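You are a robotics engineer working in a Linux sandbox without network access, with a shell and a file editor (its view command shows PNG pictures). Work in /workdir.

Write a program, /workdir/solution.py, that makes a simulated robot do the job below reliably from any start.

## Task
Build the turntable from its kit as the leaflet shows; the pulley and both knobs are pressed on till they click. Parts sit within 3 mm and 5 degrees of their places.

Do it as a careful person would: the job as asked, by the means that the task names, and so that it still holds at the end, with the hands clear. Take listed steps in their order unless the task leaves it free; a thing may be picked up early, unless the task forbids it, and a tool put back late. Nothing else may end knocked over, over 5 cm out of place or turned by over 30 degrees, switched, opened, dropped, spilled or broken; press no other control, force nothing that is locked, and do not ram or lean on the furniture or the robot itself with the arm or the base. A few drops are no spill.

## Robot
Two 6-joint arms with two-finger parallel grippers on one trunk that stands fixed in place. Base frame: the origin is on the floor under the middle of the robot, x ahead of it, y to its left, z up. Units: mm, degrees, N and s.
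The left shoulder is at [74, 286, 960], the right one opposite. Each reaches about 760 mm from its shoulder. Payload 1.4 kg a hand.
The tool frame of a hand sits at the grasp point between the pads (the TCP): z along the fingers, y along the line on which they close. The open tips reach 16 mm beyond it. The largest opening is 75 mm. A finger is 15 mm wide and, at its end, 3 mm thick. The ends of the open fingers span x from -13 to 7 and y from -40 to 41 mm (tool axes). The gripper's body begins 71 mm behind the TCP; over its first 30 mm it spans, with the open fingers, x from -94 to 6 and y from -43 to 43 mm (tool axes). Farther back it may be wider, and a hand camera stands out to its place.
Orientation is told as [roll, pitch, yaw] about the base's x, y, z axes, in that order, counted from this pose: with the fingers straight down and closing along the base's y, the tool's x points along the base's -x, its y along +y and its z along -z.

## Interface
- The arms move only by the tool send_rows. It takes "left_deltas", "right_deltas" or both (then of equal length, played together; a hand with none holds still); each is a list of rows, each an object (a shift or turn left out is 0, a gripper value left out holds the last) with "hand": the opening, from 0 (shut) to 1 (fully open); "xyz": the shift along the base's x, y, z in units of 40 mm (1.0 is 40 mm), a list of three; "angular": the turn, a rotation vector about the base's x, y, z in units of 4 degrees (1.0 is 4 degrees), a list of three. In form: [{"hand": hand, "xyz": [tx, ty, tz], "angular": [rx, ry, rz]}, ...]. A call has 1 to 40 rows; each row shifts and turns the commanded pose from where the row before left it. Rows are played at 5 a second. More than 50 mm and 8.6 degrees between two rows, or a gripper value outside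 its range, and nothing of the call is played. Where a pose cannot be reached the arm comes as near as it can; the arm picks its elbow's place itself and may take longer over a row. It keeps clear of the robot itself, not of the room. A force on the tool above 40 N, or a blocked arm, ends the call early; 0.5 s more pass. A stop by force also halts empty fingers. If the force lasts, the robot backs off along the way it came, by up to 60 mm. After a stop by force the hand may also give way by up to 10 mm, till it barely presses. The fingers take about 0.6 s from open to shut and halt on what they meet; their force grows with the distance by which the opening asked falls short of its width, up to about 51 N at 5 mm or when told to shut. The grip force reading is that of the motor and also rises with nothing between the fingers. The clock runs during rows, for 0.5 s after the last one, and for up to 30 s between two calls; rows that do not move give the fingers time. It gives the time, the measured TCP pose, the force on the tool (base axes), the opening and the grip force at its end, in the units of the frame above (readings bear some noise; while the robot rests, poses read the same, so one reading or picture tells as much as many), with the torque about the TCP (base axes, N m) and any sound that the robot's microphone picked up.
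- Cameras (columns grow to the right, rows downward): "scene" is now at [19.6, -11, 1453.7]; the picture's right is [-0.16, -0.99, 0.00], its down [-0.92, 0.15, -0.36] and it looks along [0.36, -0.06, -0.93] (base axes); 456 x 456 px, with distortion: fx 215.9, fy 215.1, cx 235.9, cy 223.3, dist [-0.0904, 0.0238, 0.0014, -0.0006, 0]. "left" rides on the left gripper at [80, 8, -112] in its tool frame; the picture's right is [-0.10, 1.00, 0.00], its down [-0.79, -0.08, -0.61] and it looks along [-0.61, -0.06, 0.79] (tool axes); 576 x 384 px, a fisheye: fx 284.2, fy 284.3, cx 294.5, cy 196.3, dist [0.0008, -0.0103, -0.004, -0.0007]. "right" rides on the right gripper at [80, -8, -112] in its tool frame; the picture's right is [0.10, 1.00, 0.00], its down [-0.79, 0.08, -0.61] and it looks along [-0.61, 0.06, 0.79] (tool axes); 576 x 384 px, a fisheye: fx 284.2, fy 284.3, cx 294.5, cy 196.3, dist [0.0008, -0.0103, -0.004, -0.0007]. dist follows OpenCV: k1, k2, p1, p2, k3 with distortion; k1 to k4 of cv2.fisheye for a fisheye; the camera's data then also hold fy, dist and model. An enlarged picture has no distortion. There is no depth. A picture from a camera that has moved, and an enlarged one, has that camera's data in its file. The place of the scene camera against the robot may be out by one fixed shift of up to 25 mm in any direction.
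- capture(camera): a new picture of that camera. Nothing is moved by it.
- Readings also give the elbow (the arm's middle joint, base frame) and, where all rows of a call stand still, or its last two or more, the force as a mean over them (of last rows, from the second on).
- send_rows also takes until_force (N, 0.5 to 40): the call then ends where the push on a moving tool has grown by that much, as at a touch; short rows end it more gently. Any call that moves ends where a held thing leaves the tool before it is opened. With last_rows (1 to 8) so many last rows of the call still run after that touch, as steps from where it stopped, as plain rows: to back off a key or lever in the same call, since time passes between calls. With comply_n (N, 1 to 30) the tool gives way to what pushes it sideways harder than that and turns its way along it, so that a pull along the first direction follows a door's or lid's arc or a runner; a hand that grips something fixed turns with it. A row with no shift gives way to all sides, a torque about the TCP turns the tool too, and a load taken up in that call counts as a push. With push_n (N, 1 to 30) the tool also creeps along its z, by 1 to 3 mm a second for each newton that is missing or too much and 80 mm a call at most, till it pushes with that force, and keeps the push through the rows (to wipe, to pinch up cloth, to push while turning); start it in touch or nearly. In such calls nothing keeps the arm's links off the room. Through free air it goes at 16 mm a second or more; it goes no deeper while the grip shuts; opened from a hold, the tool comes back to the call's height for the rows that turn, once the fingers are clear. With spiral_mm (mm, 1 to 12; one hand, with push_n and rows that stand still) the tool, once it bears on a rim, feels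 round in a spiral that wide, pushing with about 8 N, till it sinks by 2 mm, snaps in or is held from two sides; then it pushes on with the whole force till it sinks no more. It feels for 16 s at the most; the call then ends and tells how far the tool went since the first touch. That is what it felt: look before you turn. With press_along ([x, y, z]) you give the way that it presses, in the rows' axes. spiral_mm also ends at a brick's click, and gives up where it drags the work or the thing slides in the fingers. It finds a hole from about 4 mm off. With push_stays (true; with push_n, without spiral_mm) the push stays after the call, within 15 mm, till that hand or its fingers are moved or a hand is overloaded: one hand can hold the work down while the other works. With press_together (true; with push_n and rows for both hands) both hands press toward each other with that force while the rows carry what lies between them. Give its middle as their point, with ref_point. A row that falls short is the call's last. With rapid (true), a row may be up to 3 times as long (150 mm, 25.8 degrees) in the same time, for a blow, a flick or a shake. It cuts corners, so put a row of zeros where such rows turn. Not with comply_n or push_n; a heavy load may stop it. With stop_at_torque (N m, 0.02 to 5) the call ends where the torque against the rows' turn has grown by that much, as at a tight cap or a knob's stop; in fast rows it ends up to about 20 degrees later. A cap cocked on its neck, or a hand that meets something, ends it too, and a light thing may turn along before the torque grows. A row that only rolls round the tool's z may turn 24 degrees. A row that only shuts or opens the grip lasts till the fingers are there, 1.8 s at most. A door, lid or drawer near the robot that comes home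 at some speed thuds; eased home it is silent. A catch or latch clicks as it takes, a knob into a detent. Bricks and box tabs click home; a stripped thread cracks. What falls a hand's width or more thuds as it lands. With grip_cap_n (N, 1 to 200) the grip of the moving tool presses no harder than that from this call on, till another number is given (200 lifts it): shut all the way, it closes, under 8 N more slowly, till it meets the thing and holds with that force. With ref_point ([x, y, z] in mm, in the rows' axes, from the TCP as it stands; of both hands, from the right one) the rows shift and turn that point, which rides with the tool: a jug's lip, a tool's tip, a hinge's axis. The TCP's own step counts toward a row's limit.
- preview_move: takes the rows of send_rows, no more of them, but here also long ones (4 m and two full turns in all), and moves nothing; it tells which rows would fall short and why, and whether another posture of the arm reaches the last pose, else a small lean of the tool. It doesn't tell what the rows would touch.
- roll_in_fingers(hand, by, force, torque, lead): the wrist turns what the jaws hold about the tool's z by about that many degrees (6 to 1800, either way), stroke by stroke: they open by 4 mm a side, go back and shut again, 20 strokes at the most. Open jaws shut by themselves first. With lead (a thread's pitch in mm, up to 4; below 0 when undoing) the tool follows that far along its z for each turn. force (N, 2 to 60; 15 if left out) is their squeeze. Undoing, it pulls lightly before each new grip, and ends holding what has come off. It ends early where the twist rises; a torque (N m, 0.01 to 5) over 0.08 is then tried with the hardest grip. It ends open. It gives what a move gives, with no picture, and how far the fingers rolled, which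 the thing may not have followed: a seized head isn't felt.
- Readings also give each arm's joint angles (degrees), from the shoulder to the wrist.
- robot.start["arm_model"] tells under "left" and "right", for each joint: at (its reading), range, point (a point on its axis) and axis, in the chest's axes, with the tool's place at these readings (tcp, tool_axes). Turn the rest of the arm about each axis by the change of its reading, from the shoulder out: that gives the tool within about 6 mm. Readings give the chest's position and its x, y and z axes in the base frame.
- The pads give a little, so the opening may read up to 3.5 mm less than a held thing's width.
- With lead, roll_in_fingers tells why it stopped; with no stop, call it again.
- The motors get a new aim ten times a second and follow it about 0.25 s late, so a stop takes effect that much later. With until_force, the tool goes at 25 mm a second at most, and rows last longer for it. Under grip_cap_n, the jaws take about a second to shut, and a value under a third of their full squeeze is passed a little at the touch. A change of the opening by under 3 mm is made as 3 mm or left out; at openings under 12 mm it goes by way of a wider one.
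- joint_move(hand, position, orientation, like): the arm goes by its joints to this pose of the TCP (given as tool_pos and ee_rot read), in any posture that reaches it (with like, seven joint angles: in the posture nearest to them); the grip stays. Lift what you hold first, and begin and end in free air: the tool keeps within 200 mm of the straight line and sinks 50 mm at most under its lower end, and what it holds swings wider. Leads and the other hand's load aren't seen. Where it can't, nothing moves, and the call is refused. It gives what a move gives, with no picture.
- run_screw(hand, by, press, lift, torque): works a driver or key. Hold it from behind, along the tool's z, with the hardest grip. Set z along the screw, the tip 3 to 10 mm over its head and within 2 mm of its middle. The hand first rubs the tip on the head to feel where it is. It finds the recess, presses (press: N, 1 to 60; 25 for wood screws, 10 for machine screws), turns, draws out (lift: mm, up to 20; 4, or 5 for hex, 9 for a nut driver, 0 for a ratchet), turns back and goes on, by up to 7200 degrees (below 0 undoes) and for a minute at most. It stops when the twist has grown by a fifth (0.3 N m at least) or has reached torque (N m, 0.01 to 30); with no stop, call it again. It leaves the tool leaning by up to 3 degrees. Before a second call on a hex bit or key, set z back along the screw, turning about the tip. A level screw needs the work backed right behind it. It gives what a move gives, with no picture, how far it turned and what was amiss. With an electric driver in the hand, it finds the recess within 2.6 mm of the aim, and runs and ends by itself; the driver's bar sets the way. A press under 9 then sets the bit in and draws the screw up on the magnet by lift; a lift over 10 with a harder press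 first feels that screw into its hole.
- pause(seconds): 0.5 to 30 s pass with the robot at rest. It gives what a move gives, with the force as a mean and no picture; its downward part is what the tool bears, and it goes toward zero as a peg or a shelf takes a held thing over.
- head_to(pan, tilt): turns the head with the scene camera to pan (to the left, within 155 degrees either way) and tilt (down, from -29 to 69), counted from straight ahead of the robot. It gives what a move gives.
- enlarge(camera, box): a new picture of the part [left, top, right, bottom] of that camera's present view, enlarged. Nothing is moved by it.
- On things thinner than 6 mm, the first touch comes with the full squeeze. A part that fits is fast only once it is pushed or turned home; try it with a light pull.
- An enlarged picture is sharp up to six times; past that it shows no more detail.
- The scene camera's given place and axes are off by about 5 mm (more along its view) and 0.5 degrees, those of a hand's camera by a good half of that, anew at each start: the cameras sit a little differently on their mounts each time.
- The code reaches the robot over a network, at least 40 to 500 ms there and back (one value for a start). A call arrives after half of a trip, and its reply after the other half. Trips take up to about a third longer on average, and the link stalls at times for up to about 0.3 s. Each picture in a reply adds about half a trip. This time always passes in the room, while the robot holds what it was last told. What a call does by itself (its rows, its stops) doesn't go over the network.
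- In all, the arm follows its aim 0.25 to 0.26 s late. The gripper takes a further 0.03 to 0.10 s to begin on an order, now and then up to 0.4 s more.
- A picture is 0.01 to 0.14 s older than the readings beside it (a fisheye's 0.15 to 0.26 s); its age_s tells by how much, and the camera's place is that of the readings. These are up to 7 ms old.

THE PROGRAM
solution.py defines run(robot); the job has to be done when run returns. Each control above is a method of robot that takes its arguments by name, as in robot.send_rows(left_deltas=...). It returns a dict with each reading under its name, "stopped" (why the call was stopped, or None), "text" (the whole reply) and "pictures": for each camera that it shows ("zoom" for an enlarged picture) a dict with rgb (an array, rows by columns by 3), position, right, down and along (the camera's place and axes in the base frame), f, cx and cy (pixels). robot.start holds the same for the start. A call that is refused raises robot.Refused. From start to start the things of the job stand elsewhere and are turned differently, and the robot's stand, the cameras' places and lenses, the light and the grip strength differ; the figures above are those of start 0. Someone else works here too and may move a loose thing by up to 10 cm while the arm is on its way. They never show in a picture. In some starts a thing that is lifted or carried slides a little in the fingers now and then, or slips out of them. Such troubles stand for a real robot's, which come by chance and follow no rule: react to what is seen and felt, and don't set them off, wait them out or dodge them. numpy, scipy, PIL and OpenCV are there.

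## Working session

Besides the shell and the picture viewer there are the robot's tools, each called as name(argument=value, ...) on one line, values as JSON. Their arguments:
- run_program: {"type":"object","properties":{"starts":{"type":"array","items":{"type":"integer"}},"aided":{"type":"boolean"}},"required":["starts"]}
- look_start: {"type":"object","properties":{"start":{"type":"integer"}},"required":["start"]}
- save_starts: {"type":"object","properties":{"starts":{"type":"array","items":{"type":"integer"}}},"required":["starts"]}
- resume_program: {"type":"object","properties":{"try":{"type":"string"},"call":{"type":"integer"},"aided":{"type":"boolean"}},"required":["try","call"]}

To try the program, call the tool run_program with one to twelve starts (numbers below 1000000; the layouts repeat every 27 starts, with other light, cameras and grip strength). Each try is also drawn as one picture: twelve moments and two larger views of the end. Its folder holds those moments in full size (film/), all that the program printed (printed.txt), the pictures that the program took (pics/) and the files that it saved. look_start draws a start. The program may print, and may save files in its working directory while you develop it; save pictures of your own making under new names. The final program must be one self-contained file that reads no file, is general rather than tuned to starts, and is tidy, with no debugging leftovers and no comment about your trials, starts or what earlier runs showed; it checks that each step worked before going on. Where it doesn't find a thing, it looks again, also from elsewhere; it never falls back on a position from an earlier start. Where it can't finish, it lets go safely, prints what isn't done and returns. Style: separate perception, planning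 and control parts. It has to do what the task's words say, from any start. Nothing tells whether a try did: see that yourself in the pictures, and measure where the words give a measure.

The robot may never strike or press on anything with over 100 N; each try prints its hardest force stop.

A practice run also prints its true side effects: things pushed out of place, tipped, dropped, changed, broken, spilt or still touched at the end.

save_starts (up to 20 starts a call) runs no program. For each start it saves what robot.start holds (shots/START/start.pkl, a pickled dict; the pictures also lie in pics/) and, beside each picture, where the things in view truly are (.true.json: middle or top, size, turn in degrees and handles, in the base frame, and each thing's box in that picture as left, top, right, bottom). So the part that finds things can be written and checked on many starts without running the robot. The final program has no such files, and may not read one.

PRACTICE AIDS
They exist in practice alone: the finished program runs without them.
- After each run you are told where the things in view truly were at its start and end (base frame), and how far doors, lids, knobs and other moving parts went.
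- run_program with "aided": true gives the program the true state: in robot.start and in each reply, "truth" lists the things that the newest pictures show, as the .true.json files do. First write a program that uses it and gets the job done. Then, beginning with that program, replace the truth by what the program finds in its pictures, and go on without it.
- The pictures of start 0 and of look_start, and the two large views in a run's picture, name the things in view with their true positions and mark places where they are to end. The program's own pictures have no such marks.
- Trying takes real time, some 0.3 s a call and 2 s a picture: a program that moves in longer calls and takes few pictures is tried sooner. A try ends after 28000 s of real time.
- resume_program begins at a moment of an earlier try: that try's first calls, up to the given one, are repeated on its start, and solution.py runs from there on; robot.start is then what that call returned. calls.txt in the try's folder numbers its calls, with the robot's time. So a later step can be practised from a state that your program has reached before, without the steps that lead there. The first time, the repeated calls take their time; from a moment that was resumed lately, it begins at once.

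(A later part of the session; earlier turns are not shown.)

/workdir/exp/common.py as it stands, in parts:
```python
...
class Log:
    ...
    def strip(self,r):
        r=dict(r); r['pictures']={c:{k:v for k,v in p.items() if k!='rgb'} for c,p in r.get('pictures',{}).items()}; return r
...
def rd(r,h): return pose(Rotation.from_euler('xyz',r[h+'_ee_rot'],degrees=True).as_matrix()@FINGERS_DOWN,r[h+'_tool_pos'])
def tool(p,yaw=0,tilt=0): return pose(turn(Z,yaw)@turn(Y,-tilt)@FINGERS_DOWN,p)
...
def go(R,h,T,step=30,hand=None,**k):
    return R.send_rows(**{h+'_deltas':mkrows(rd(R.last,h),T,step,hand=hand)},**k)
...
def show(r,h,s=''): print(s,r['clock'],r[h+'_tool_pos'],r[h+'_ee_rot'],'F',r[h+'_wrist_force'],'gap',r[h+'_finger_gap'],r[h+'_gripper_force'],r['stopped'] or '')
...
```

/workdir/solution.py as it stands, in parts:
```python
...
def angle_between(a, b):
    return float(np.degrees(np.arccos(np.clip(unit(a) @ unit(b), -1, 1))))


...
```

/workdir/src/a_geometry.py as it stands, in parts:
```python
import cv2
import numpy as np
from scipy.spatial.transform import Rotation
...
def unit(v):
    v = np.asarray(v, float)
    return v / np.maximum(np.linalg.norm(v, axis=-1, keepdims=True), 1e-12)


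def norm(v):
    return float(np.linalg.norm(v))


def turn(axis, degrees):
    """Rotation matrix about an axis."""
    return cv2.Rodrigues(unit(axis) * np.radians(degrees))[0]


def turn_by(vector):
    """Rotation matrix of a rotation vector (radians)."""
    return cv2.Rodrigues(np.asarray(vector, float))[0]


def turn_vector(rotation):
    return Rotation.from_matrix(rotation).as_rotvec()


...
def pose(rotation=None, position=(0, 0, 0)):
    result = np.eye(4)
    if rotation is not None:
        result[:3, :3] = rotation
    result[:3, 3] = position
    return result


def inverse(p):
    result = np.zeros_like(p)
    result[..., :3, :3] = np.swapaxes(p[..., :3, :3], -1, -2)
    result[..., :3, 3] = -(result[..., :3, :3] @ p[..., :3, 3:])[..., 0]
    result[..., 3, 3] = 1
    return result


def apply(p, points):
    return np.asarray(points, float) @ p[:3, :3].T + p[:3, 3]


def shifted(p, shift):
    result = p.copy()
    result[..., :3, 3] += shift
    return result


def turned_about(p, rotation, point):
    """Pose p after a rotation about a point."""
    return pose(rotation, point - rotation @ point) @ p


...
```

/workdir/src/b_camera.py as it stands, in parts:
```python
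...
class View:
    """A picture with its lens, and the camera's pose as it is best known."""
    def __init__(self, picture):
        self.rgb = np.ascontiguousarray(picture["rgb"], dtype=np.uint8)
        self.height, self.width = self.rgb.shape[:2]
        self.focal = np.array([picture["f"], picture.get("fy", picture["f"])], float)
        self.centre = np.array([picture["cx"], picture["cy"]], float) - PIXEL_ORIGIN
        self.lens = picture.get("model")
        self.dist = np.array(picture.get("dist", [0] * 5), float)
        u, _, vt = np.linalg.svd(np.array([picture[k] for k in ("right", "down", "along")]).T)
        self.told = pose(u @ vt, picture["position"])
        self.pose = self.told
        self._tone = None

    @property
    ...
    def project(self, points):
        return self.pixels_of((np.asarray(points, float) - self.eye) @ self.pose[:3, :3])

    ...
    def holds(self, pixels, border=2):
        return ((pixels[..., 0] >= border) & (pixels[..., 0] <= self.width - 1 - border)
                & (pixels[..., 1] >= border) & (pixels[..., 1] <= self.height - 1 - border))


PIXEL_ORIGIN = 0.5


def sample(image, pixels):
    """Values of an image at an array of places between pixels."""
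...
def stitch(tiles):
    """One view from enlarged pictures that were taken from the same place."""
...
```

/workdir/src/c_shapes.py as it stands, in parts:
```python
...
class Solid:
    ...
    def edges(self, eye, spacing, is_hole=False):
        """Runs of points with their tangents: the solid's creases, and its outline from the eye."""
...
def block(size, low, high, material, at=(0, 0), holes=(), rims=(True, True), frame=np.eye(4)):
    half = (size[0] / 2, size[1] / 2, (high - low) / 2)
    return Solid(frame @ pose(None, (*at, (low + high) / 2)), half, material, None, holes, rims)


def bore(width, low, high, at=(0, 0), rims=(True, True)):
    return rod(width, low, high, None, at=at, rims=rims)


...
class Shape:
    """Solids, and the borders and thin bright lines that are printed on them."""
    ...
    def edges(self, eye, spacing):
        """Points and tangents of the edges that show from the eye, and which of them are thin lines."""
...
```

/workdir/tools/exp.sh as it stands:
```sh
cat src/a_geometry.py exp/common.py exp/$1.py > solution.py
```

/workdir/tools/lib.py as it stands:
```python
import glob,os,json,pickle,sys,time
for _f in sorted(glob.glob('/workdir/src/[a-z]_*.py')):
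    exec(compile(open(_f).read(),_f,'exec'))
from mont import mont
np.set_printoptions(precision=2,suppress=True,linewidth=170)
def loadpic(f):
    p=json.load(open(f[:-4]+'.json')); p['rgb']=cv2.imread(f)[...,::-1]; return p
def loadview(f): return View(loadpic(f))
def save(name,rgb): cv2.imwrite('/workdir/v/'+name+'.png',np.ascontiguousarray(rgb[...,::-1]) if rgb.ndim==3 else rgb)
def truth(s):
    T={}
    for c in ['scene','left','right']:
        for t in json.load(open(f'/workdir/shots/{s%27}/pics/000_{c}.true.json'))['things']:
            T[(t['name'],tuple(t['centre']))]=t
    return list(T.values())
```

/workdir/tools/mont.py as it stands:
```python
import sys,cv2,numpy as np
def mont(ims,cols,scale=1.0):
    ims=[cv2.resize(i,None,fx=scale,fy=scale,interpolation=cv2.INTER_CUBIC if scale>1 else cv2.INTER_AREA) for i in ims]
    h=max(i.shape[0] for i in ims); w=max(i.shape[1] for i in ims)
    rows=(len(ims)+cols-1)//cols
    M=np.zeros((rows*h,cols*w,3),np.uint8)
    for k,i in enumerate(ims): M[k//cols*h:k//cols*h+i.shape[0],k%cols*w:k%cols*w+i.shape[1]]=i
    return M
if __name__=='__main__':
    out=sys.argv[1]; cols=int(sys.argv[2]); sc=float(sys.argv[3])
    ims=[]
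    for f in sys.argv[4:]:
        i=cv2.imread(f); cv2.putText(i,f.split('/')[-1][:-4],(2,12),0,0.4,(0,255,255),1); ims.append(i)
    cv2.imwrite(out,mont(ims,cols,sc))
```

```bash
cd /workdir; python3 - <<'E'
s=open('src/b_camera.py').read()
s=s.replace("        self._tone = None\n","        self.covered = None\n")
s=s.replace('''

PIXEL_ORIGIN = 0.5
''','''
    @cached_property
    def tone(self):
        """Logarithmic colours: contrasts in them are the same in light and in shade."""
        return np.log(cv2.GaussianBlur(self.rgb.astype(np.float32), (0, 0), 0.8) + 16)

    @cached_property
    def steps(self):
        """The structure tensor of the colours, in units of the faintest edge that counts."""
        dx, dy = (cv2.Scharr(self.tone, -1, a, 1 - a, scale=1 / 32) for a in (1, 0))
        dx, dy = (cv2.transform(d, OPPONENT_COLOURS) for d in (dx, dy))
        tensor = np.dstack([cv2.transform(a * b, np.ones((1, 3))) for a, b in ((dx, dx), (dx, dy), (dy, dy))])
        grain = np.median(tensor[::4, ::4, 0] + tensor[::4, ::4, 2])
        return tensor / np.float32(0.02 ** 2 + 4 * min(grain, 0.015 ** 2))

    @cached_property
    def ridges(self):
        """How the brightness bends, in units of the faintest thin line that counts."""
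        grey = self.tone.mean(2)
        return np.dstack([cv2.Sobel(grey, -1, a, 2 - a, scale=-0.25 / 0.012) for a in (2, 1, 0)])

    def edge_strength(self, pixels, normals, thin=False):
        """How strong an edge across the given normal is at each pixel; 1 is barely one."""
        values = sample(self.ridges if thin else self.steps, pixels)
        nx, ny = normals[..., 0].astype(np.float32), normals[..., 1].astype(np.float32)
        across = values[..., 0] * (nx * nx) + values[..., 1] * (2 * nx * ny) + values[..., 2] * (ny * ny)
        along = np.abs(values[..., 0] + values[..., 2] - across)
        if thin:
            return np.maximum(across - 2 * along, 0) ** 2
        return np.maximum(across - 5 * along, 0)


PIXEL_ORIGIN = 0.5
OPPONENT_COLOURS = np.array([[1 / 3, 1 / 3, 1 / 3], [0.8, -0.8, 0], [0.25, 0.25, -0.5]], np.float32)
''')
open('src/b_camera.py','w').write(s)
s=open('src/a_geometry.py').read()
s=s.replace("import cv2\n","from functools import cached_property\n\nimport cv2\n",1)
open('src/a_geometry.py','w').write(s)
E
cat > src/e_fit.py <<'E'


# ============================================================================
# Perception: fitting shapes to the edges in pictures
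# ============================================================================

class Thing:
    """A shape at a pose."""

    def __init__(self, shape, where, name=None):
        self.shape, self.pose, self.name = shape, where, name

    @property
    def middle(self):
        return apply(self.pose, self.shape.middle)

    def moved(self, motion):
        return Thing(self.shape, motion @ self.pose, self.name)

    def hides(self, eye, points, grow):
        back = inverse(self.pose)
        return self.shape.hides(apply(back, eye), apply(back, points), grow)

    def distance(self, points):
        return self.shape.distance(apply(inverse(self.pose), points))


class Outline:
    """The edges of some things that show in a view, as points with their normals in the picture."""

    def __init__(self, view, things, others=(), step=5.0):
        columns = []
        for index, thing in enumerate(things):
            eye = apply(inverse(thing.pose), view.eye)
            spacing = step * max(norm(eye - thing.shape.middle), 100) / view.focal[0]
            spacing = 2 ** (round(2 * np.log2(max(spacing, thing.shape.radius / 130))) / 2)
            points, tangents, thin = thing.shape.edges(eye, spacing)
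            points, tangents = apply(thing.pose, points), tangents @ thing.pose[:3, :3].T
            keep = np.flatnonzero(view.holds(view.project(points), 3)
                                  & (unit(points - view.eye) @ view.pose[:3, 2] > 0.53))
            for other in [*things, *others]:
                if other is not thing and len(keep):
                    keep = keep[~other.hides(view.eye, points[keep], -0.3)]
            if view.covered is not None and len(keep):
                keep = keep[~view.covered(view, points[keep])]
            columns.append((points[keep], tangents[keep], thin[keep], np.full(len(keep), index)))
            columns[-1] += (thing.shape.run_ids[keep],)  # DEV
        self.run_ids = np.concatenate([c[4] for c in columns]); columns = [c[:4] for c in columns]  # DEV
        self.view = view
        self.points, tangents, self.thin, self.owners = (np.concatenate(column) for column in zip(*columns))
        self.pixels = view.project(self.points)
        self.normals = unit(view.project(self.points + 0.05 * tangents) - self.pixels)[:, ::-1] * (1, -1)

    def slopes(self, pivot):
        """How far each edge moves across itself for a shift (mm) and a turn (degrees) about the pivot."""
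        shift = np.stack([((self.view.project(self.points + 0.01 * axis) - self.pixels) * self.normals).sum(1)
                          for axis in (X, Y, Z)], 1) / 0.01
        return np.hstack([shift, np.radians(np.cross(self.points - pivot, shift))])

    def matches(self, reach, count):
        """The strongest edges of the picture across each point: their offsets and how sure they are."""
        offsets = np.arange(-reach - 1, reach + 2)
        pixels = self.pixels[:, None] + offsets[None, :, None] * self.normals[:, None]
        power = self.view.edge_strength(pixels, self.normals[:, None])
        if self.thin.any():
            power[self.thin] = self.view.edge_strength(pixels[self.thin], self.normals[self.thin, None], True)
        level = np.sqrt(power * self.view.holds(pixels, 1))
        before, here, after = level[:, :-2], level[:, 1:-1], level[:, 2:]
        peaks = np.where((here > before) & (here >= after), here, 0)
        places = offsets[1:-1] + 0.5 * (after - before) / np.maximum(2 * here - before - after, 1e-6)
        best = np.argsort(-peaks, axis=1)[:, :count]
        peaks, places = np.take_along_axis(peaks, best, 1), np.take_along_axis(places, best, 1)
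        return np.where(peaks > 0, places, 0), peaks ** 2 / (peaks ** 2 + 1)

    def support(self, slack=1.0):
        """For each point, how well the picture bears its edge out, from 0 to 1."""
        places, trust = self.matches(int(2 * slack + 1), 2)
        return (trust * np.exp(-0.5 * (places / slack) ** 2)).max(1, initial=0)


def twist(values, pivot):
    """The motion for a shift (mm) and a turn (degrees) about a pivot."""
    return shifted(turned_about(np.eye(4), turn_by(np.radians(values[3:])), pivot), values[:3])


def spread(shift, tilt, lift=None, spin=None, axes=np.eye(3)):
    """How far a pose may be off (mm, degrees); lift and spin are along and about the third of the axes."""
    sizes = [shift, shift, shift if lift is None else lift, tilt, tilt, tilt if spin is None else spin]
    return np.kron(np.eye(2), axes) * sizes


class Fit:
    """The rigid motion of some things that makes their edges meet those of the views best."""

    def __init__(self, views, things, doubt, others=(), pivot=None, tries=1500, step=5.0, slack=1.0):
        self.pivot = things[0].middle if pivot is None else pivot
        self.motion, self.score, self.count, self.error = np.eye(4), 0.0, 0, doubt @ doubt.T
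        state = np.zeros(doubt.shape[1])
        for stage in range(0 if tries else 1, 4):
            self.outlines = [Outline(view, [t.moved(self.motion) for t in things], others, step) for view in views]
            self.count = sum(len(o.points) for o in self.outlines)
            if self.count < 8:
                return
            if stage == 3:
                break
            slopes = [o.slopes(apply(self.motion, self.pivot)) @ doubt for o in self.outlines]
            sways = [np.linalg.norm(s, axis=1) for s in slopes]
            if stage == 0:
                found = [o.matches(int(np.clip(2.5 * np.median(s) if len(s) else 0, 5, 70)), 7)
                         for o, s in zip(self.outlines, sways)]
            else:
                found = [o.matches(7 if stage == 1 else 3, 3) for o in self.outlines]
            slopes, sways = np.vstack(slopes), np.concatenate(sways)
            places, trust = (np.vstack(column) for column in zip(*found))
            places = places + (slopes @ state)[:, None]
            if stage == 0:
                state = self._search(slopes, places, trust, np.maximum(0.16 * sways, 1.2), tries)
            else:
                widths = (2.4, 1.7, 1.2, 1.2) if stage == 1 else (1.2, 0.9, 0.8, 0.8)
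                state, firmness = self._settle(state, slopes, places, trust, np.outer(widths, np.ones(len(sways))))
                self.error = doubt @ np.linalg.inv(firmness) @ doubt.T
            self.motion = twist(doubt @ state, self.pivot)
        self.surprise = norm(state)
        self.score = float(np.concatenate([o.support(slack) for o in self.outlines]).mean())

    def _search(self, slopes, places, trust, width, tries):
        """Try many motions on a part of the edges, and settle the most promising of them."""
        some = np.arange(len(slopes))[::max(1, len(slopes) // 300)]
        states = np.random.default_rng(0).normal(size=(tries, slopes.shape[1])) * np.linspace(0, 1.7, tries)[:, None] ** 0.5
        grid = np.arange(-72, 73, dtype=np.float32)
        gaps = (grid - places[some, :, None].astype(np.float32)) / width[some, None, None].astype(np.float32)
        table = (trust[some, :, None] / (1 + gaps * gaps)).max(1)
        cells = np.clip(np.rint(states @ slopes[some].T) + 72, 0, 144).astype(int)
        merits = table[np.arange(len(some)), cells].mean(1)
        widths = [np.maximum(width * share, 1.0) for share in (1.3, 1, 1, 0.7, 0.5, 0.35, 0.25, 0.17, 0.1)]
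        best, best_merit = None, -np.inf
        for _ in range(5):
            first = states[np.argmax(merits)]
            merits[np.median(np.abs((states - first) @ slopes[some[::6]].T) / width[some[::6]], axis=1) < 1] = -1
            state = self._settle(first, slopes[some], places[some], trust[some], [w[some] for w in widths])[0]
            gaps = (places - (slopes @ state)[:, None]) / np.maximum(0.25 * width, 1.0)[:, None]
            merit = (trust * np.exp(-0.5 * gaps ** 2)).max(1).mean() - 0.002 * state @ state
            if merit > best_merit:
                best, best_merit = state, merit
        return best

    @staticmethod
    def _settle(state, slopes, places, trust, widths):
        """Least squares with soft matches that are narrowed step by step."""
        for width in widths:
            gaps = places - (slopes @ state)[:, None]
            shares = trust * np.exp(-0.5 * (gaps / width[:, None]) ** 2)
            shares = shares / ((shares.sum(1) + 0.25) * (0.7 * width) ** 2)[:, None]
            firmness = slopes.T @ (slopes * shares.sum(1)[:, None]) + np.eye(len(state))
            state = state + np.linalg.solve(firmness, slopes.T @ (shares * gaps).sum(1) - state)
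        return state, firmness


def locate_camera(views, things, doubt, pivot, others=(), **options):
    """Correct the pose of views from one camera by things whose places are known."""
    fit = Fit(views, things, doubt, others, pivot, **options)
    for view in views:
        view.pose = inverse(fit.motion) @ view.pose
    return fit
E
cat > src/d_kit.py <<'E'


# ============================================================================
# The kit. The world frame lies in the middle of the kit board's top.
# ============================================================================

BOARD_HALF = np.array([190.0, 440.0])
TABLE_Z = -9.0
PLINTH_TOP = 42.0


def make_board():
    x, y = BOARD_HALF - 5
    corners = [(-x, -y, 0), (x, -y, 0), (x, y, 0), (-x, y, 0)]
    grid = [((-x, k, 0), (x, k, 0)) for k in range(-400, 401, 50)]
    grid += [((k, -y, 0), (k, y, 0)) for k in range(-150, 151, 50)]
    return Shape([block(2 * BOARD_HALF, TABLE_Z, 0, "pine", rims=TOP)],
                 [(corners[k - 1], corners[k]) for k in range(4)], grid)


BOARD = make_board()
HOLDERS = Shape([block((36, 36), 0, 20, "pine", (15, -200), [bore(17, 0, 20, (15, -200), TOP)]),
                 block((36, 36), 0, 20, "pine", (15, -270)),
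                 block((38, 38), 0, 24, "pine", (-130, -270), [bore(10, 0, 24, (-130, -270), TOP)])])
PLINTH = Shape([block((300, 230), 12, 42, "wood", rims=TOP, holes=[
    bore(33, 22, 42, (-110, 85), TOP), bore(23, 22, 42, (-36, -12), TOP), bore(17, 22, 42, (108, 62), TOP),
    block((17, 12), 22, 42, None, (108, -20), rims=TOP)])])
E
cat >> tools/lib.py <<'E'
def draw(view,things,others=(),scale=1,step=3,crop=None,img=None):
    o=Outline(view,things,others,step); sup=o.support()
    im=view.rgb if img is None else img; off=np.zeros(2)
    if crop is not None:
        c=np.rint(view.project(things[0].middle) if np.isscalar(crop) else crop[:2]).astype(int); h=crop if np.isscalar(crop) else crop[2]
        im=cv2.getRectSubPix(im,(2*h+1,2*h+1),(float(c[0]),float(c[1]))); off=c-h
    im=cv2.resize(im,None,fx=scale,fy=scale,interpolation=cv2.INTER_CUBIC)
    for p,s in zip(o.pixels,sup):
        q=(p-off+0.5)*scale-0.5
        cv2.circle(im,(int(q[0]*16),int(q[1]*16)),10,(0,255,255) if s>0.4 else (255,0,255),-1,cv2.LINE_AA,4)
    return im
def find_board_dev(v,s):
    B=np.array([t for t in truth(s) if 'board' in t['name']][0]['centre'],float); B[2]=759
    v.pose=shifted(v.told,-B)
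    P=[t for t in truth(s) if 'plinth' in t['name']][0]
    pl=Thing(PLINTH,pose(turn(Z,P['yaw']),[P['centre'][0]-B[0],P['centre'][1]-B[1],0]),'plinth')
    base=[Thing(BOARD,np.eye(4)),Thing(HOLDERS,np.eye(4))]
    f=locate_camera([v],base,spread(12,0.5),np.zeros(3),[pl],step=10,tries=4000)
    f=locate_camera([v],base,spread(2,0.3),np.zeros(3),[pl],step=6)
    return B,pl,base,f
E
cat > /tmp/a.py <<'E'
import sys; sys.path.insert(0,'tools')
from lib import *
for s in (1,3,7,10,13,18,20,21):
    v=stitch([loadview(f) for f in sorted(glob.glob(f'runs/006_start{s}/pics/*zoom.png'))])
    t=time.time(); B,pl,base,f=find_board_dev(v,s)
    g=Fit([v],[pl],spread(3,1)); p2=pl.moved(g.motion)
    print(s,round(time.time()-t,2),round(f.score,2),f.count,v.pose[:3,3]+B-v.told[:3,3],np.degrees(turn_vector((v.pose@inverse(v.told))[:3,:3])),'pl',round(g.score,2),p2.pose[:3,3]-pl.pose[:3,3],p2.pose[:2,2]*57)
save('m',draw(v,base+[p2],step=8))
E
python3 /tmp/a.py
```

```text
1 0.33 0.63 2606 [-0.07  6.72  8.32] [-0.24 -0.55 -0.38] pl 0.81 [-0.47  0.09 -1.07] [-0.18 -0.05]
3 0.32 0.65 2589 [-7.98  7.67  9.03] [-0.54 -0.32 -0.32] pl 0.84 [ 0.29  0.07 -2.27] [-0.2   0.07]
7 0.3 0.62 2526 [-9.41 -9.73  8.62] [-0.16  0.41  0.33] pl 0.78 [-0.25  0.06 -1.63] [-0.2   0.05]
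10 0.27 0.69 2594 [ 3.24 -3.15 13.14] [-0.01  0.26 -0.03] pl 0.88 [-0.45 -0.1  -1.12] [-0.14  0.07]
13 0.31 0.68 2615 [-8.33  8.82  4.03] [-0.19  0.09 -0.08] pl 0.86 [-0.23 -0.05 -1.25] [-0.17  0.04]
18 0.24 0.65 2588 [-8.45 -7.06  9.05] [-0.25 -0.03  0.5 ] pl 0.82 [-0.78  0.24 -0.74] [-0.16  0.01]
20 0.36 0.66 2601 [ 2.46  9.32 14.9 ] [-0.02 -0.13 -0.21] pl 0.83 [-1.21 -0.51 -0.16] [-0.04  0.  ]
21 0.37 0.63 2484 [-8.08 10.63  8.34] [-0.09 -0.17  0.2 ] pl 0.83 [-0.35 -0.13 -1.74] [-0.3   0.12]
```

```bash
cd /workdir; cat > /tmp/a.py <<'E'
import sys; sys.path.insert(0,'tools')
from lib import *
s=0
B=np.array([435,-50,759.])
pl=Thing(PLINTH,pose(turn(Z,-90),[-20,0,0]))
base=[Thing(BOARD,np.eye(4)),Thing(HOLDERS,np.eye(4)),pl]
m=np.zeros((384,576),np.uint8); cv2.fillPoly(m,[(np.array([[292,200],[240,285],[148,365],[190,500],[580,500],[598,370],[472,214],[462,300],[462,405],[380,405],[380,375],[285,362]])/1.3).astype(np.int32)],1)
ims=[]
for f in sorted(glob.glob('runs/005_start0/pics/*right.png')):
    v=loadview(f); v.pose=told=shifted(v.told,-B); v.covered=lambda v,p: sample(m,v.project(p))>0
    t=time.time()
    fit=locate_camera([v],base,spread(8,3),v.eye,tries=6000)
    fit=locate_camera([v],base,spread(3,1),v.eye,tries=500)
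    Rc=np.array([[0.0986,0.9951,0],[-0.785,0.078,-0.6146],[-0.6115,0.0606,0.789]]).T
    C=pose(Rc,[80,-8,-112]); Tt=told@inverse(C); Tr=v.pose@inverse(C)
    print(f[-13:-10],round(time.time()-t,2),round(fit.score,2),fit.count,'tcp',Tt[:3,3]+B,'dcam',v.eye-told[:3,3],'dtcp',Tr[:3,3]-Tt[:3,3],'rot',np.degrees(turn_vector((v.pose@inverse(told))[:3,:3])),'tool',np.degrees(turn_vector((inverse(Tt)@Tr)[:3,:3])))
    ims.append(draw(v,base,scale=1.5,step=5))
save('m',mont([ims[i] for i in (1,3,6,9)],2))
E
python3 /tmp/a.py
```

```text
000 0.23 0.51 738 tcp [ 215.58 -510.31  994.16] dcam [-11.92  -5.16   1.55] dtcp [-9.55 -4.58  3.3 ] rot [-0.22 -1.26  0.72] tool [ 0.22 -1.27 -0.7 ]
060 0.26 0.58 571 tcp [281.27 -64.4  881.62] dcam [-3.41 -0.18  4.39] dtcp [-2.76 -0.    4.77] rot [-0.3  -0.85  0.89] tool [ 0.83 -0.35 -0.89]
065 0.18 0.51 400 tcp [ 382.16 -498.4   879.27] dcam [-8.94 -0.8   0.95] dtcp [-6.02  0.24  2.54] rot [-0.06 -1.22  0.9 ] tool [-0.59 -1.07 -0.89]
070 0.2 0.52 1160 tcp [ 319.76 -275.73  879.18] dcam [-6.06  0.47  4.23] dtcp [-4.41  1.07  5.48] rot [-0.29 -0.97  0.86] tool [ 0.39 -0.93 -0.86]
074 0.18 0.55 755 tcp [ 584.77 -131.37  880.8 ] dcam [-5.83 -0.75  4.62] dtcp [-5.27 -2.    4.76] rot [-1.29 -0.57  0.15] tool [ 1.21 -0.15 -0.72]
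079 0.16 0.58 358 tcp [ 488.52 -480.42  880.78] dcam [-8.27 -0.1   1.32] dtcp [-5.73  0.46  2.98] rot [-0.28 -1.14  0.82] tool [-0.19 -1.16 -0.82]
084 0.2 0.47 1370 tcp [ 379.83 -232.94  877.84] dcam [-5.91  0.34  3.26] dtcp [-4.24  0.77  4.5 ] rot [-0.39 -1.05  0.9 ] tool [ 0.61 -0.94 -0.89]
089 0.2 0.58 839 tcp [ 470.36 -322.84  882.81] dcam [-6.61 -1.19  3.15] dtcp [-4.54 -0.7   4.7 ] rot [-0.27 -1.09  0.71] tool [ 0.22 -1.11 -0.7 ]
093 0.14 0.64 699 tcp [ 521.79 -340.57  877.67] dcam [-6.9   0.43  2.38] dtcp [-5.03  1.14  3.72] rot [-0.29 -0.97  0.91] tool [ 0.21 -0.99 -0.91]
098 0.13 0.7 449 tcp [ 581.43 -260.28  881.97] dcam [-6.92 -0.36  1.24] dtcp [-6.09  0.05  2.83] rot [-0.75 -0.88  0.61] tool [ 0.47 -0.81 -0.91]
103 0.17 0.57 609 tcp [ 429.97 -371.68  878.76] dcam [-7.62 -1.28  2.95] dtcp [-5.44 -0.41  4.5 ] rot [-0.1  -1.08  0.74] tool [-0.12 -1.08 -0.74]
107 0.2 0.53 1060 tcp [ 268.16 -175.73  881.5 ] dcam [-5.45  1.53  1.74] dtcp [-3.75  1.01  2.49] rot [-0.76 -1.23  0.86] tool [ 1.3  -0.66 -0.85]
112 0.18 0.61 742 tcp [ 510.   -344.63  880.17] dcam [-6.89 -1.1   2.87] dtcp [-4.77 -0.56  4.43] rot [-0.27 -1.09  0.74] tool [ 0.15 -1.12 -0.74]
```

View /workdir/v/m.png

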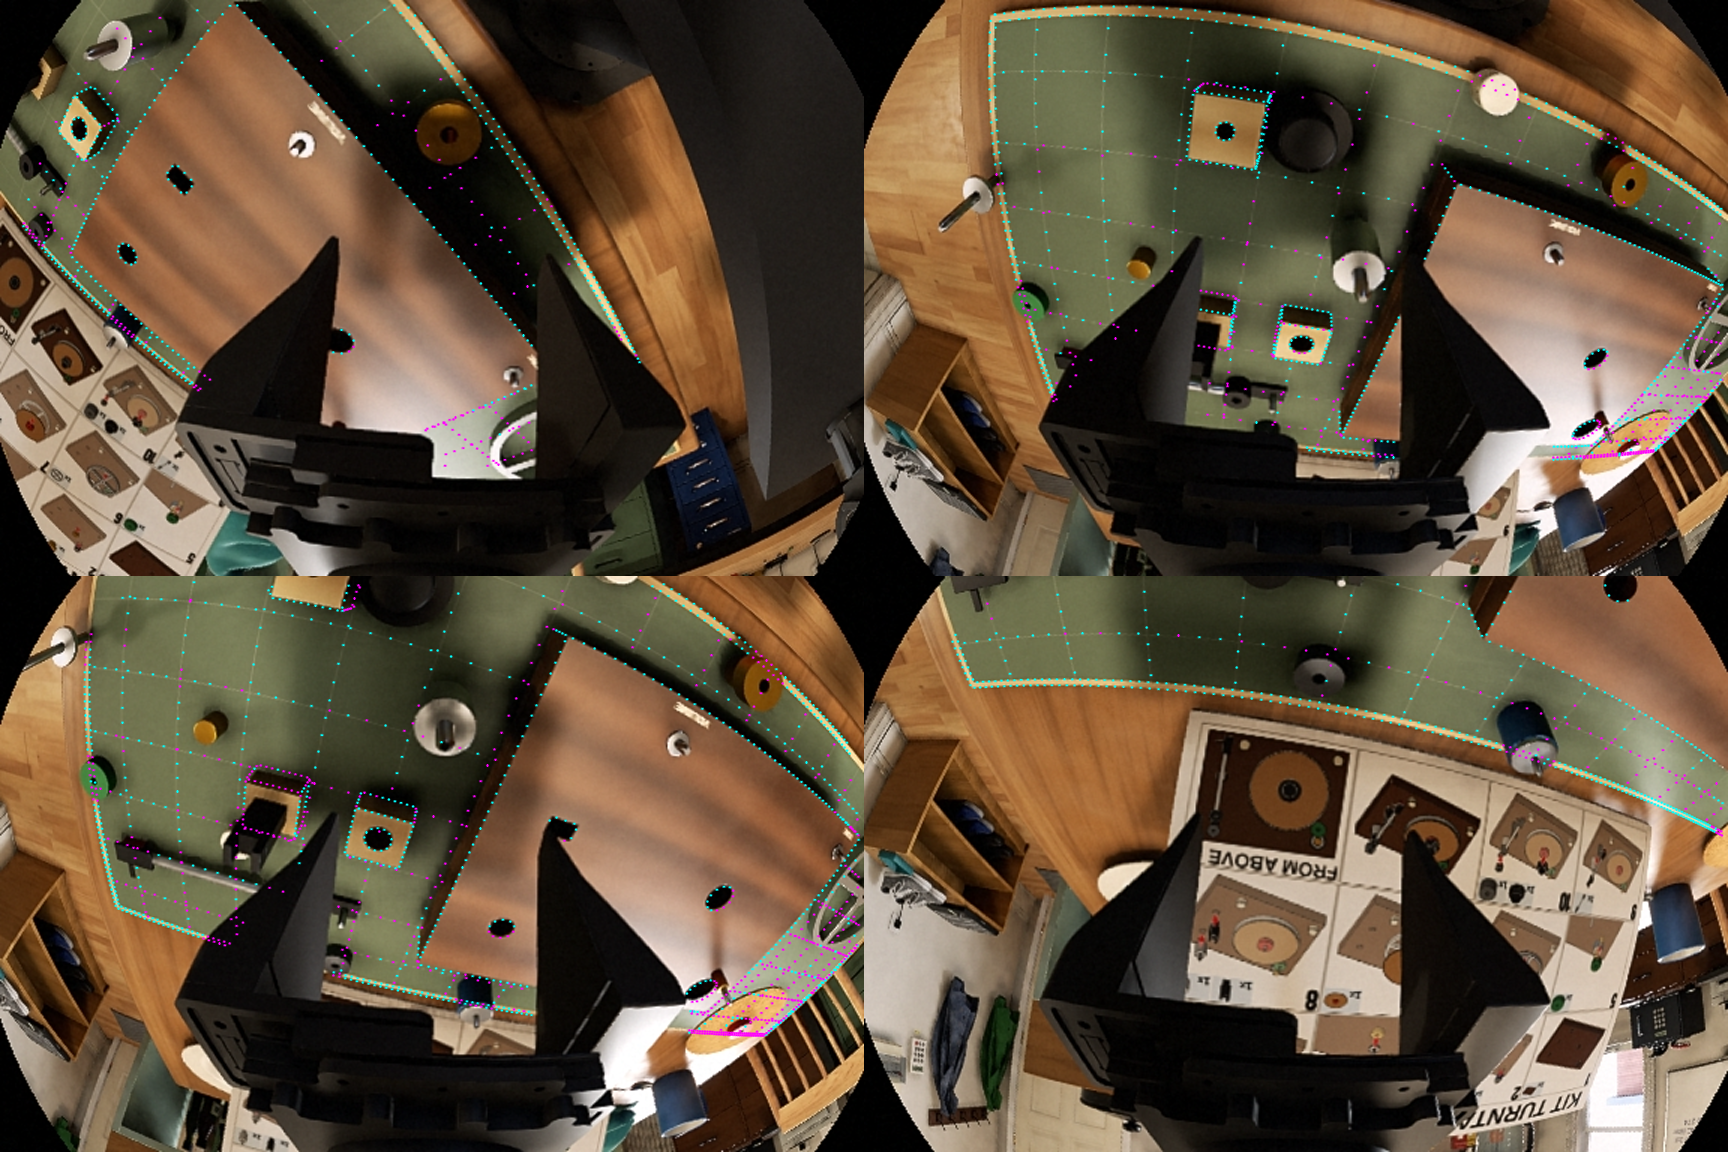

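```bash
cd /workdir; cat > tools/exp.sh <<'E'
cat src/[a-y]_*.py exp/common.py exp/$1.py > solution.py
E
cat > exp/e3.py <<'E'
def main(R):
    TR={}
    for t in R.start['truth']: TR[(t['name'],tuple(t['centre']))]=t
    TR=list(TR.values())
    B=np.array([t for t in TR if 'board' in t['name']][0]['centre'],float); B[2]=759
    P=[t for t in TR if 'plinth' in t['name']][0]
    pl=Thing(PLINTH,pose(turn(Z,P['yaw']),[P['centre'][0]-B[0],P['centre'][1]-B[1],0]),'plinth')
    base=[Thing(BOARD,np.eye(4)),Thing(HOLDERS,np.eye(4)),pl]
    feats=[(t['name'].split()[-1],np.array(t['centre'])-B,min(norm(t['size'][1:])/2,120)) for t in TR if 'turntable' not in t['name']]
    feats+=[(n+'hub',c,25) for n,c,r in feats if n in('mat','platter')]
    feats+=[('armend',c+[0,y,0],35) for n,c,r in feats if n=='arm' for y in(-85,75)]
    feats+=[('p_'+n,apply(pl.pose,p),r) for n,p,r in [('motor',(-110,75,50),36),('centre',(-36,-12,42),15),('pillar',(108,62,42),12),('rest',(108,-20,42),12),('tone',(-130,-90,48),12),('vol',(72,-90,48),12),('corner',(150,-115,22),35)]]
    feats+=[('holder',np.array(p),28) for p in [(15,-200,12),(-130,-270,12)]]
    out=[]
    def look(h,p,yaw,tilt,only=None):
        T=tool(B+p,yaw,tilt)
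        up=rd(R.last,h); up[2,3]=max(up[2,3],950); go(R,h,up,45)
        go(R,h,shifted(T,[0,0,max(0,950-T[2,3])]),45); show(go(R,h,T),h); R.pause(seconds=0.5)
        pic=R.capture(camera=h)['pictures'][h]; v=View(pic); v.pose=shifted(v.told,-B)
        locate_camera([v],base,spread(8,3),v.eye,tries=6000); f=locate_camera([v],base,spread(3,1),v.eye,tries=500)
        zs=[]
        for n,c,r in feats:
            d=norm(c-v.eye); u=v.project(c)
            if d>270 or u[1]>215 or not v.holds(u,30) or angle_between(c-v.eye,v.pose[:3,2])>42: continue
            if only and n not in only: continue
            w=float(np.clip(1.25*r/d*284,46,180))
            zs.append((n,R.enlarge(camera=h,box=[max(0,u[0]-w),max(0,u[1]-w),min(576,u[0]+w),min(384,u[1]+w)])['pictures']['zoom']))
        out.append(dict(h=h,pic=pic,pose=v.pose,zooms=zs,read=R.strip(R.last),score=f.score))
    go(R,'left',tool([200,520,1000]),45)
    if B[1]==-50:
        for a in [((-110,-230,125),0,25),((-60,-400,115),-40,35),((-70,-370,100),-70,30),((10,-290,125),0,40),((40,-400,110),-20,35),((110,-300,130),0,10),((120,-240,120),10,40),((110,-300,110),80,25),((110,-330,110),-80,25),((150,-90,120),20,40),((-80,-170,125),45,40),((-130,-50,115),60,40),((0,-90,110),40,10),((-30,20,110),45,30)]:
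            look('right',*a)
        go(R,'right',tool([300,-300,1000]),45);go(R,'right',tool([200,-520,1000]),45)
        for a in [((-60,300,150),0,0),((-80,300,80),0,35),((160,320,90),0,30),((160,320,120),0,15),((60,110,125),-30,35),((70,110,120),-70,10),((-110,130,110),-40,35),((-110,130,100),-70,5),((-30,40,100),-40,5)]:
            look('left',*a)
        go(R,'left',tool([330,150,1000]),45)
        G=[]
        go(R,'right',tool([380,-200,1000],60,50),45)
        for yaw,tilt,hand in [(0,0,1),(-90,0,1),(-90,0,0),(-90,50,1),(60,0,.4),(0,30,0)]:
            show(go(R,'left',tool([400,60,960],yaw,tilt),45,hand=hand),'left'); R.pause(seconds=1)
            pic=R.capture(camera='right')['pictures']['right']; v=View(pic)
            zs=[]
            for c,w in [((0,0,-110),170),((0,0,-20),70)]:
                u=v.project(apply(rd(R.last,'left'),c)); zs.append(R.enlarge(camera='right',box=[max(0,u[0]-w),max(0,u[1]-w),min(576,u[0]+w),min(384,u[1]+w)])['pictures']['zoom'])
            G.append(dict(pic=pic,zooms=zs,own=R.capture(camera='left')['pictures']['left'],read=R.strip(R.last)))
        pickle.dump(G,open('grip.pkl','wb'))
    else:
        odd=[t for t in TR if t['tilt']>60]
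        for t in odd:
            c=np.array(t['centre'])-B; az=np.degrees(np.arctan2(t['centre'][1]+300,t['centre'][0]-60))
            if c[0]>200: c[0]-=90
            for dy,tl,z in [(0,0,110),(-50,35,125),(50,35,125),(0,40,130)]:
                if c[0]>100 and dy: continue
                look('right',np.array([c[0],c[1],z]),az+dy,tl if c[0]<100 else max(tl,30),[t['name'].split()[-1]])
    pickle.dump(out,open('cal.pkl','wb'))
    print(len(out),sum(len(o['zooms']) for o in out),[round(o['score'],2) for o in out]); print(' '*3000)
E
sh tools/exp.sh e3
```

```text
(no output)
```

run_program(starts=[0,7,13,10,25,2], aided=true)

```text
start 0: the program ran to its end; ended at 213 s after 205 calls; force stops 0; side effects: none; picture: runs/007_start0/film.png
truly, at the start (base frame, mm): turntable plinth middle [415.0, -50.0, 797.0], turned -90.0 degrees; brass bearing middle [266.0, -79.0, 774.0], turned 109.0 degrees; steel spindle middle [363.0, -488.0, 793.0], turned -41.0 degrees; spoked platter middle [345.0, 250.0, 766.0], turned -90.0 degrees; cork mat middle [597.0, 272.0, 766.0], turned -176.0 degrees; record weight middle [303.0, -277.0, 772.0], turned 92.0 degrees; blue motor middle [593.0, -129.0, 782.0], turned 33.0 degrees; idler wheel middle [470.0, -474.0, 764.0], turned 28.0 degrees; arm pillar middle [358.0, -238.0, 796.0], turned 12.0 degrees; arm rest middle [450.0, -320.0, 793.0], turned -90.0 degrees; tone arm middle [536.0, -353.0, 771.0], turned 0.0 degrees; counterweight ring middle [591.0, -256.0, 766.0], turned 155.0 degrees; brass pulley middle [409.0, -369.0, 767.0], turned -46.0 degrees; cream knob middle [251.0, -184.0, 767.0], turned -123.0 degrees; cream knob middle [488.0, -344.0, 767.0], turned -62.0 degrees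; turntable kit board middle [435.0, -50.0, 766.0], turned -90.0 degrees
truly, at the end (base frame, mm): turntable plinth middle [415.0, -50.0, 797.0], turned -90.0 degrees; brass bearing middle [266.0, -79.0, 774.0], turned 109.0 degrees; steel spindle middle [363.0, -488.0, 793.0], turned -41.0 degrees; spoked platter middle [345.0, 250.0, 766.0], turned -90.0 degrees; cork mat middle [597.0, 272.0, 766.0], turned -176.0 degrees; record weight middle [303.0, -277.0, 772.0], turned 92.0 degrees; blue motor middle [593.0, -129.0, 782.0], turned 33.0 degrees; idler wheel middle [470.0, -474.0, 764.0], turned 28.0 degrees; arm pillar middle [358.0, -238.0, 796.0], turned 12.0 degrees; arm rest middle [450.0, -320.0, 793.0], turned -90.0 degrees; tone arm middle [536.0, -353.0, 771.0], turned 0.0 degrees; counterweight ring middle [591.0, -256.0, 766.0], turned 155.0 degrees; brass pulley middle [409.0, -369.0, 767.0], turned -46.0 degrees; cream knob middle [251.0, -184.0, 767.0], turned -123.0 degrees; cream knob middle [488.0, -344.0, 767.0], turned -62.0 degrees; turntable kit board middle [435.0, -50.0, 766.0], turned -90.0 degrees

start 7: the program ran to its end; ended at 28 s after 24 calls; force stops 0; side effects: none; picture: runs/007_start7/film.png
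truly, at the start (base frame, mm): turntable plinth middle [534.0, -16.0, 797.0], turned 178.0 degrees; brass bearing middle [444.0, -567.0, 764.0], turned -4.0 degrees; steel spindle middle [341.0, -460.0, 793.0], turned 23.0 degrees; spoked platter middle [441.0, 207.0, 766.0], turned -90.0 degrees; cork mat middle [680.0, 278.0, 766.0], turned 64.0 degrees; record weight middle [433.0, -210.0, 772.0], turned 157.0 degrees; blue motor middle [345.0, -281.0, 782.0], turned -71.0 degrees; idler wheel middle [503.0, -283.0, 764.0], turned 75.0 degrees; arm pillar middle [342.0, -45.0, 796.0], turned -30.0 degrees; arm rest middle [542.0, -364.0, 793.0], turned -90.0 degrees; tone arm middle [628.0, -398.0, 771.0], turned 0.0 degrees; counterweight ring middle [350.0, -352.0, 766.0], turned 21.0 degrees; brass pulley middle [374.0, -394.0, 767.0], turned -127.0 degrees; cream knob middle [690.0, -399.0, 767.0], turned -87.0 degrees; cream knob middle [401.0, -295.0, 767.0], turned -133.0 degrees; turntable kit board middle [529.0, -94.0, 766.0], turned -90.0 degrees
truly, at the end (base frame, mm): turntable plinth middle [534.0, -16.0, 797.0], turned 178.0 degrees; brass bearing middle [444.0, -567.0, 764.0], turned -4.0 degrees; steel spindle middle [341.0, -460.0, 793.0], turned 23.0 degrees; spoked platter middle [441.0, 207.0, 766.0], turned -90.0 degrees; cork mat middle [680.0, 278.0, 766.0], turned 64.0 degrees; record weight middle [433.0, -210.0, 772.0], turned 157.0 degrees; blue motor middle [345.0, -281.0, 782.0], turned -71.0 degrees; idler wheel middle [503.0, -283.0, 764.0], turned 75.0 degrees; arm pillar middle [342.0, -45.0, 796.0], turned -30.0 degrees; arm rest middle [542.0, -364.0, 793.0], turned -90.0 degrees; tone arm middle [628.0, -398.0, 771.0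], turned 0.0 degrees; counterweight ring middle [350.0, -352.0, 766.0], turned 21.0 degrees; brass pulley middle [374.0, -394.0, 767.0], turned -127.0 degrees; cream knob middle [690.0, -399.0, 767.0], turned -87.0 degrees; cream knob middle [401.0, -295.0, 767.0], turned -133.0 degrees

start 13: the program ran to its end; ended at 71 s after 49 calls; force stops 0; side effects: none; picture: runs/007_start13/film.png
truly, at the start (base frame, mm): turntable plinth middle [463.0, -11.0, 797.0], turned -87.0 degrees; brass bearing middle [251.0, 103.0, 774.0], turned -117.0 degrees; steel spindle middle [377.0, -209.0, 770.0], turned -78.0 degrees; spoked platter middle [345.0, 300.0, 766.0], turned -90.0 degrees; cork mat middle [628.0, 308.0, 766.0], turned 75.0 degrees; record weight middle [269.0, -421.0, 772.0], turned -177.0 degrees; blue motor middle [347.0, -477.0, 766.0], turned -4.0 degrees; idler wheel middle [612.0, -344.0, 764.0], turned 91.0 degrees; arm pillar middle [253.0, -156.0, 796.0], turned -14.0 degrees; arm rest middle [450.0, -270.0, 793.0], turned -90.0 degrees; tone arm middle [536.0, -303.0, 771.0], turned 0.0 degrees; counterweight ring middle [293.0, -79.0, 766.0], turned -99.0 degrees; brass pulley middle [246.0, -296.0, 767.0], turned 117.0 degrees; cream knob middle [381.0, -364.0, 767.0], turned 156.0 degrees; cream knob middle [596.0, -263.0, 767.0], turned -68.0 degrees; turntable kit board middle [435.0, 0.0, 766.0], turned -90.0 degrees
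truly, at the end (base frame, mm): turntable plinth middle [463.0, -11.0, 797.0], turned -87.0 degrees; brass bearing middle [251.0, 103.0, 774.0], turned -117.0 degrees; steel spindle middle [377.0, -209.0, 770.0], turned -78.0 degrees; spoked platter middle [345.0, 300.0, 766.0], turned -90.0 degrees; cork mat middle [628.0, 308.0, 766.0], turned 75.0 degrees; record weight middle [269.0, -421.0, 772.0], turned -177.0 degrees; blue motor middle [347.0, -477.0, 766.0], turned -4.0 degrees; idler wheel middle [612.0, -344.0, 764.0], turned 91.0 degrees; arm pillar middle [253.0, -156.0, 796.0], turned -14.0 degrees; arm rest middle [450.0, -270.0, 793.0], turned -90.0 degrees; tone arm middle [536.0, -303.0, 771.0], turned 0.0 degrees; counterweight ring middle [293.0, -79.0, 766.0], turned -99.0 degrees; brass pulley middle [246.0, -296.0, 767.0], turned 117.0 degrees; cream knob middle [381.0, -364.0, 767.0], turned 156.0 degrees; cream knob middle [596.0, -263.0, 767.0], turned -68.0 degrees

start 10: the program ran to its end; ended at 16 s after 11 calls; force stops 0; side effects: none; picture: runs/007_start10/film.png
truly, at the start (base frame, mm): turntable plinth middle [465.0, 50.0, 797.0], turned -90.0 degrees; brass bearing middle [335.0, -268.0, 774.0], turned -119.0 degrees; steel spindle middle [429.0, -256.0, 793.0], turned 93.0 degrees; spoked platter middle [395.0, 350.0, 766.0], turned -90.0 degrees; cork mat middle [609.0, 381.0, 766.0], turned 41.0 degrees; record weight middle [349.0, -370.0, 772.0], turned -26.0 degrees; blue motor middle [633.0, 54.0, 782.0], turned -157.0 degrees; idler wheel middle [428.0, -149.0, 764.0], turned 56.0 degrees; arm pillar middle [760.0, -244.0, 764.0], turned -92.0 degrees; arm rest middle [500.0, -220.0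, 793.0], turned -90.0 degrees; tone arm middle [586.0, -253.0, 771.0], turned 0.0 degrees; counterweight ring middle [340.0, -132.0, 766.0], turned 168.0 degrees; brass pulley middle [532.0, -353.0, 767.0], turned 157.0 degrees; cream knob middle [309.0, -212.0, 767.0], turned -40.0 degrees; cream knob middle [658.0, -106.0, 767.0], turned 85.0 degrees; turntable kit board middle [485.0, 50.0, 766.0], turned -90.0 degrees
truly, at the end (base frame, mm): turntable plinth middle [465.0, 50.0, 797.0], turned -90.0 degrees; brass bearing middle [335.0, -268.0, 774.0], turned -119.0 degrees; steel spindle middle [429.0, -256.0, 793.0], turned 93.0 degrees; spoked platter middle [395.0, 350.0, 766.0], turned -90.0 degrees; cork mat middle [609.0, 381.0, 766.0], turned 41.0 degrees; record weight middle [349.0, -370.0, 772.0], turned -26.0 degrees; blue motor middle [633.0, 54.0, 782.0], turned -157.0 degrees; idler wheel middle [428.0, -149.0, 764.0], turned 56.0 degrees; arm pillar middle [760.0, -244.0, 764.0], turned -92.0 degrees; arm rest middle [500.0, -220.0, 793.0], turned -90.0 degrees; tone arm middle [586.0, -253.0, 771.0], turned 0.0 degrees; counterweight ring middle [340.0, -132.0, 766.0], turned 168.0 degrees; brass pulley middle [532.0, -353.0, 767.0], turned 157.0 degrees; cream knob middle [309.0, -212.0, 767.0], turned -40.0 degrees; cream knob middle [658.0, -106.0, 767.0], turned 85.0 degrees; turntable kit leaflet middle [780.0, 0.0, 883.0], turned -90.0 degrees

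start 25: the program ran to its end; ended at 28 s after 22 calls; force stops 0; side effects: none; picture: runs/007_start25/film.png
truly, at the start (base frame, mm): turntable plinth middle [465.0, 50.0, 797.0], turned -90.0 degrees; brass bearing middle [299.0, 83.0, 774.0], turned 133.0 degrees; steel spindle middle [344.0, -375.0, 793.0], turned -31.0 degrees; spoked platter middle [395.0, 350.0, 766.0], turned -90.0 degrees; cork mat middle [585.0, 374.0, 766.0], turned 96.0 degrees; record weight middle [312.0, -283.0, 772.0], turned 9.0 degrees; blue motor middle [637.0, -143.0, 782.0], turned -76.0 degrees; idler wheel middle [297.0, -106.0, 764.0], turned 108.0 degrees; arm pillar middle [439.0, -226.0, 796.0], turned 166.0 degrees; arm rest middle [500.0, -220.0, 793.0], turned -90.0 degrees; tone arm middle [596.0, -288.0, 771.0], turned -154.0 degrees; counterweight ring middle [285.0, -196.0, 762.0], turned 176.0 degrees; brass pulley middle [275.0, -168.0, 757.0], turned 92.0 degrees; cream knob middle [348.0, -157.0, 767.0], turned -63.0 degrees; cream knob middle [414.0, -147.0, 767.0], turned 118.0 degrees; turntable kit board middle [485.0, 50.0, 766.0], turned -90.0 degrees
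truly, at the end (base frame, mm): turntable plinth middle [465.0, 50.0, 797.0], turned -90.0 degrees; brass bearing middle [299.0, 83.0, 774.0], turned 133.0 degrees; steel spindle middle [344.0, -375.0, 793.0], turned -31.0 degrees; spoked platter middle [395.0, 350.0, 766.0], turned -90.0 degrees; cork mat middle [585.0, 374.0, 766.0], turned 96.0 degrees; record weight middle [312.0, -283.0, 772.0], turned 9.0 degrees; blue motor middle [637.0, -143.0, 782.0], turned -76.0 degrees; idler wheel middle [297.0, -106.0, 764.0], turned 108.0 degrees; arm pillar middle [439.0, -226.0, 796.0], turned 166.0 degrees; arm rest middle [500.0, -220.0, 793.0], turned -90.0 degrees; tone arm middle [596.0, -288.0, 771.0], turned -154.0 degrees; counterweight ring middle [285.0, -196.0, 762.0], turned 176.0 degrees; brass pulley middle [275.0, -168.0, 757.0], turned 92.0 degrees; cream knob middle [348.0, -157.0, 767.0], turned -63.0 degrees; cream knob middle [414.0, -147.0, 767.0], turned 118.0 degrees; turntable kit board middle [485.0, 50.0, 766.0], turned -90.0 degrees

start 2: the program ran to its end; ended at 33 s after 21 calls; force stops 0; side effects: none; picture: runs/007_start2/film.png
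truly, at the start (base frame, mm): turntable plinth middle [465.0, 50.0, 797.0], turned -90.0 degrees; brass bearing middle [402.0, -203.0, 774.0], turned 15.0 degrees; steel spindle middle [463.0, -299.0, 793.0], turned -109.0 degrees; spoked platter middle [395.0, 350.0, 766.0], turned -90.0 degrees; cork mat middle [659.0, 337.0, 766.0], turned -89.0 degrees; record weight middle [298.0, -227.0, 772.0], turned 69.0 degrees; blue motor middle [462.0, -237.0, 782.0], turned -81.0 degrees; idler wheel middle [364.0, -369.0, 764.0], turned -49.0 degrees; arm pillar middle [635.0, 22.0, 796.0], turned 153.0 degrees; arm rest middle [500.0, -220.0, 793.0], turned -90.0 degrees; tone arm middle [586.0, -253.0, 771.0], turned 0.0 degrees; counterweight ring middle [306.0, -88.0, 766.0], turned -76.0 degrees; brass pulley middle [299.0, -157.0, 767.0], turned -52.0 degrees; cream knob middle [573.0, -411.0, 762.0], turned -166.0 degrees; cream knob middle [377.0, -129.0, 767.0], turned -161.0 degrees; turntable kit board middle [485.0, 50.0, 766.0], turned -90.0 degrees
truly, at the end (base frame, mm): turntable plinth middle [465.0, 50.0, 797.0], turned -90.0 degrees; brass bearing middle [402.0, -203.0, 774.0], turned 15.0 degrees; steel spindle middle [463.0, -299.0, 793.0], turned -109.0 degrees; spoked platter middle [395.0, 350.0, 766.0], turned -90.0 degrees; cork mat middle [659.0, 337.0, 766.0], turned -89.0 degrees; record weight middle [298.0, -227.0, 772.0], turned 69.0 degrees; blue motor middle [462.0, -237.0, 782.0], turned -81.0 degrees; idler wheel middle [364.0, -369.0, 764.0], turned -49.0 degrees; arm pillar middle [635.0, 22.0, 796.0], turned 153.0 degrees; arm rest middle [500.0, -220.0, 793.0], turned -90.0 degrees; tone arm middle [586.0, -253.0,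 771.0], turned 0.0 degrees; counterweight ring middle [306.0, -88.0, 766.0], turned -76.0 degrees; brass pulley middle [299.0, -157.0, 767.0], turned -52.0 degrees; cream knob middle [573.0, -411.0, 762.0], turned -166.0 degrees; cream knob middle [377.0, -129.0, 767.0], turned -161.0 degrees; turntable kit leaflet middle [797.0, -30.0, 883.0], turned -89.0 degrees
```

```bash
cd /workdir; for d in runs/007*; do echo $d; ls -la $d/*.pkl | awk '{print $5,$9}'; tail -2 $d/printed.txt | head -1 | cut -c1-200; done
```

```text
runs/007_start0
64163737 runs/007_start0/cal.pkl
19942088 runs/007_start0/grip.pkl
757513 runs/007_start0/log.pkl
23 49 [0.44, 0.55, 0.63, 0.49, 0.49, 0.69, 0.55, 0.4, 0.67, 0.5, 0.46, 0.49, 0.43, 0.44, 0.43, 0.41, 0.59, 0.59, 0.47, 0.44, 0.39, 0.32, 0.44]
runs/007_start10
1336835 runs/007_start10/cal.pkl
52376 runs/007_start10/log.pkl
2 0 [0.69, 0.84]
runs/007_start13
13312560 runs/007_start13/cal.pkl
192357 runs/007_start13/log.pkl
8 8 [0.39, 0.4, 0.35, 0.4, 0.31, 0.81, 0.37, 0.42]
runs/007_start2
2673629 runs/007_start2/cal.pkl
90940 runs/007_start2/log.pkl
4 0 [0.52, 0.92, 0.41, 0.71]
runs/007_start25
3669314 runs/007_start25/cal.pkl
94142 runs/007_start25/log.pkl
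4 1 [0.31, 0.41, 0.39, 0.4]
runs/007_start7
5660260 runs/007_start7/cal.pkl
97838 runs/007_start7/log.pkl
4 3 [0.4, 0.88, 0.36, 0.52]
```

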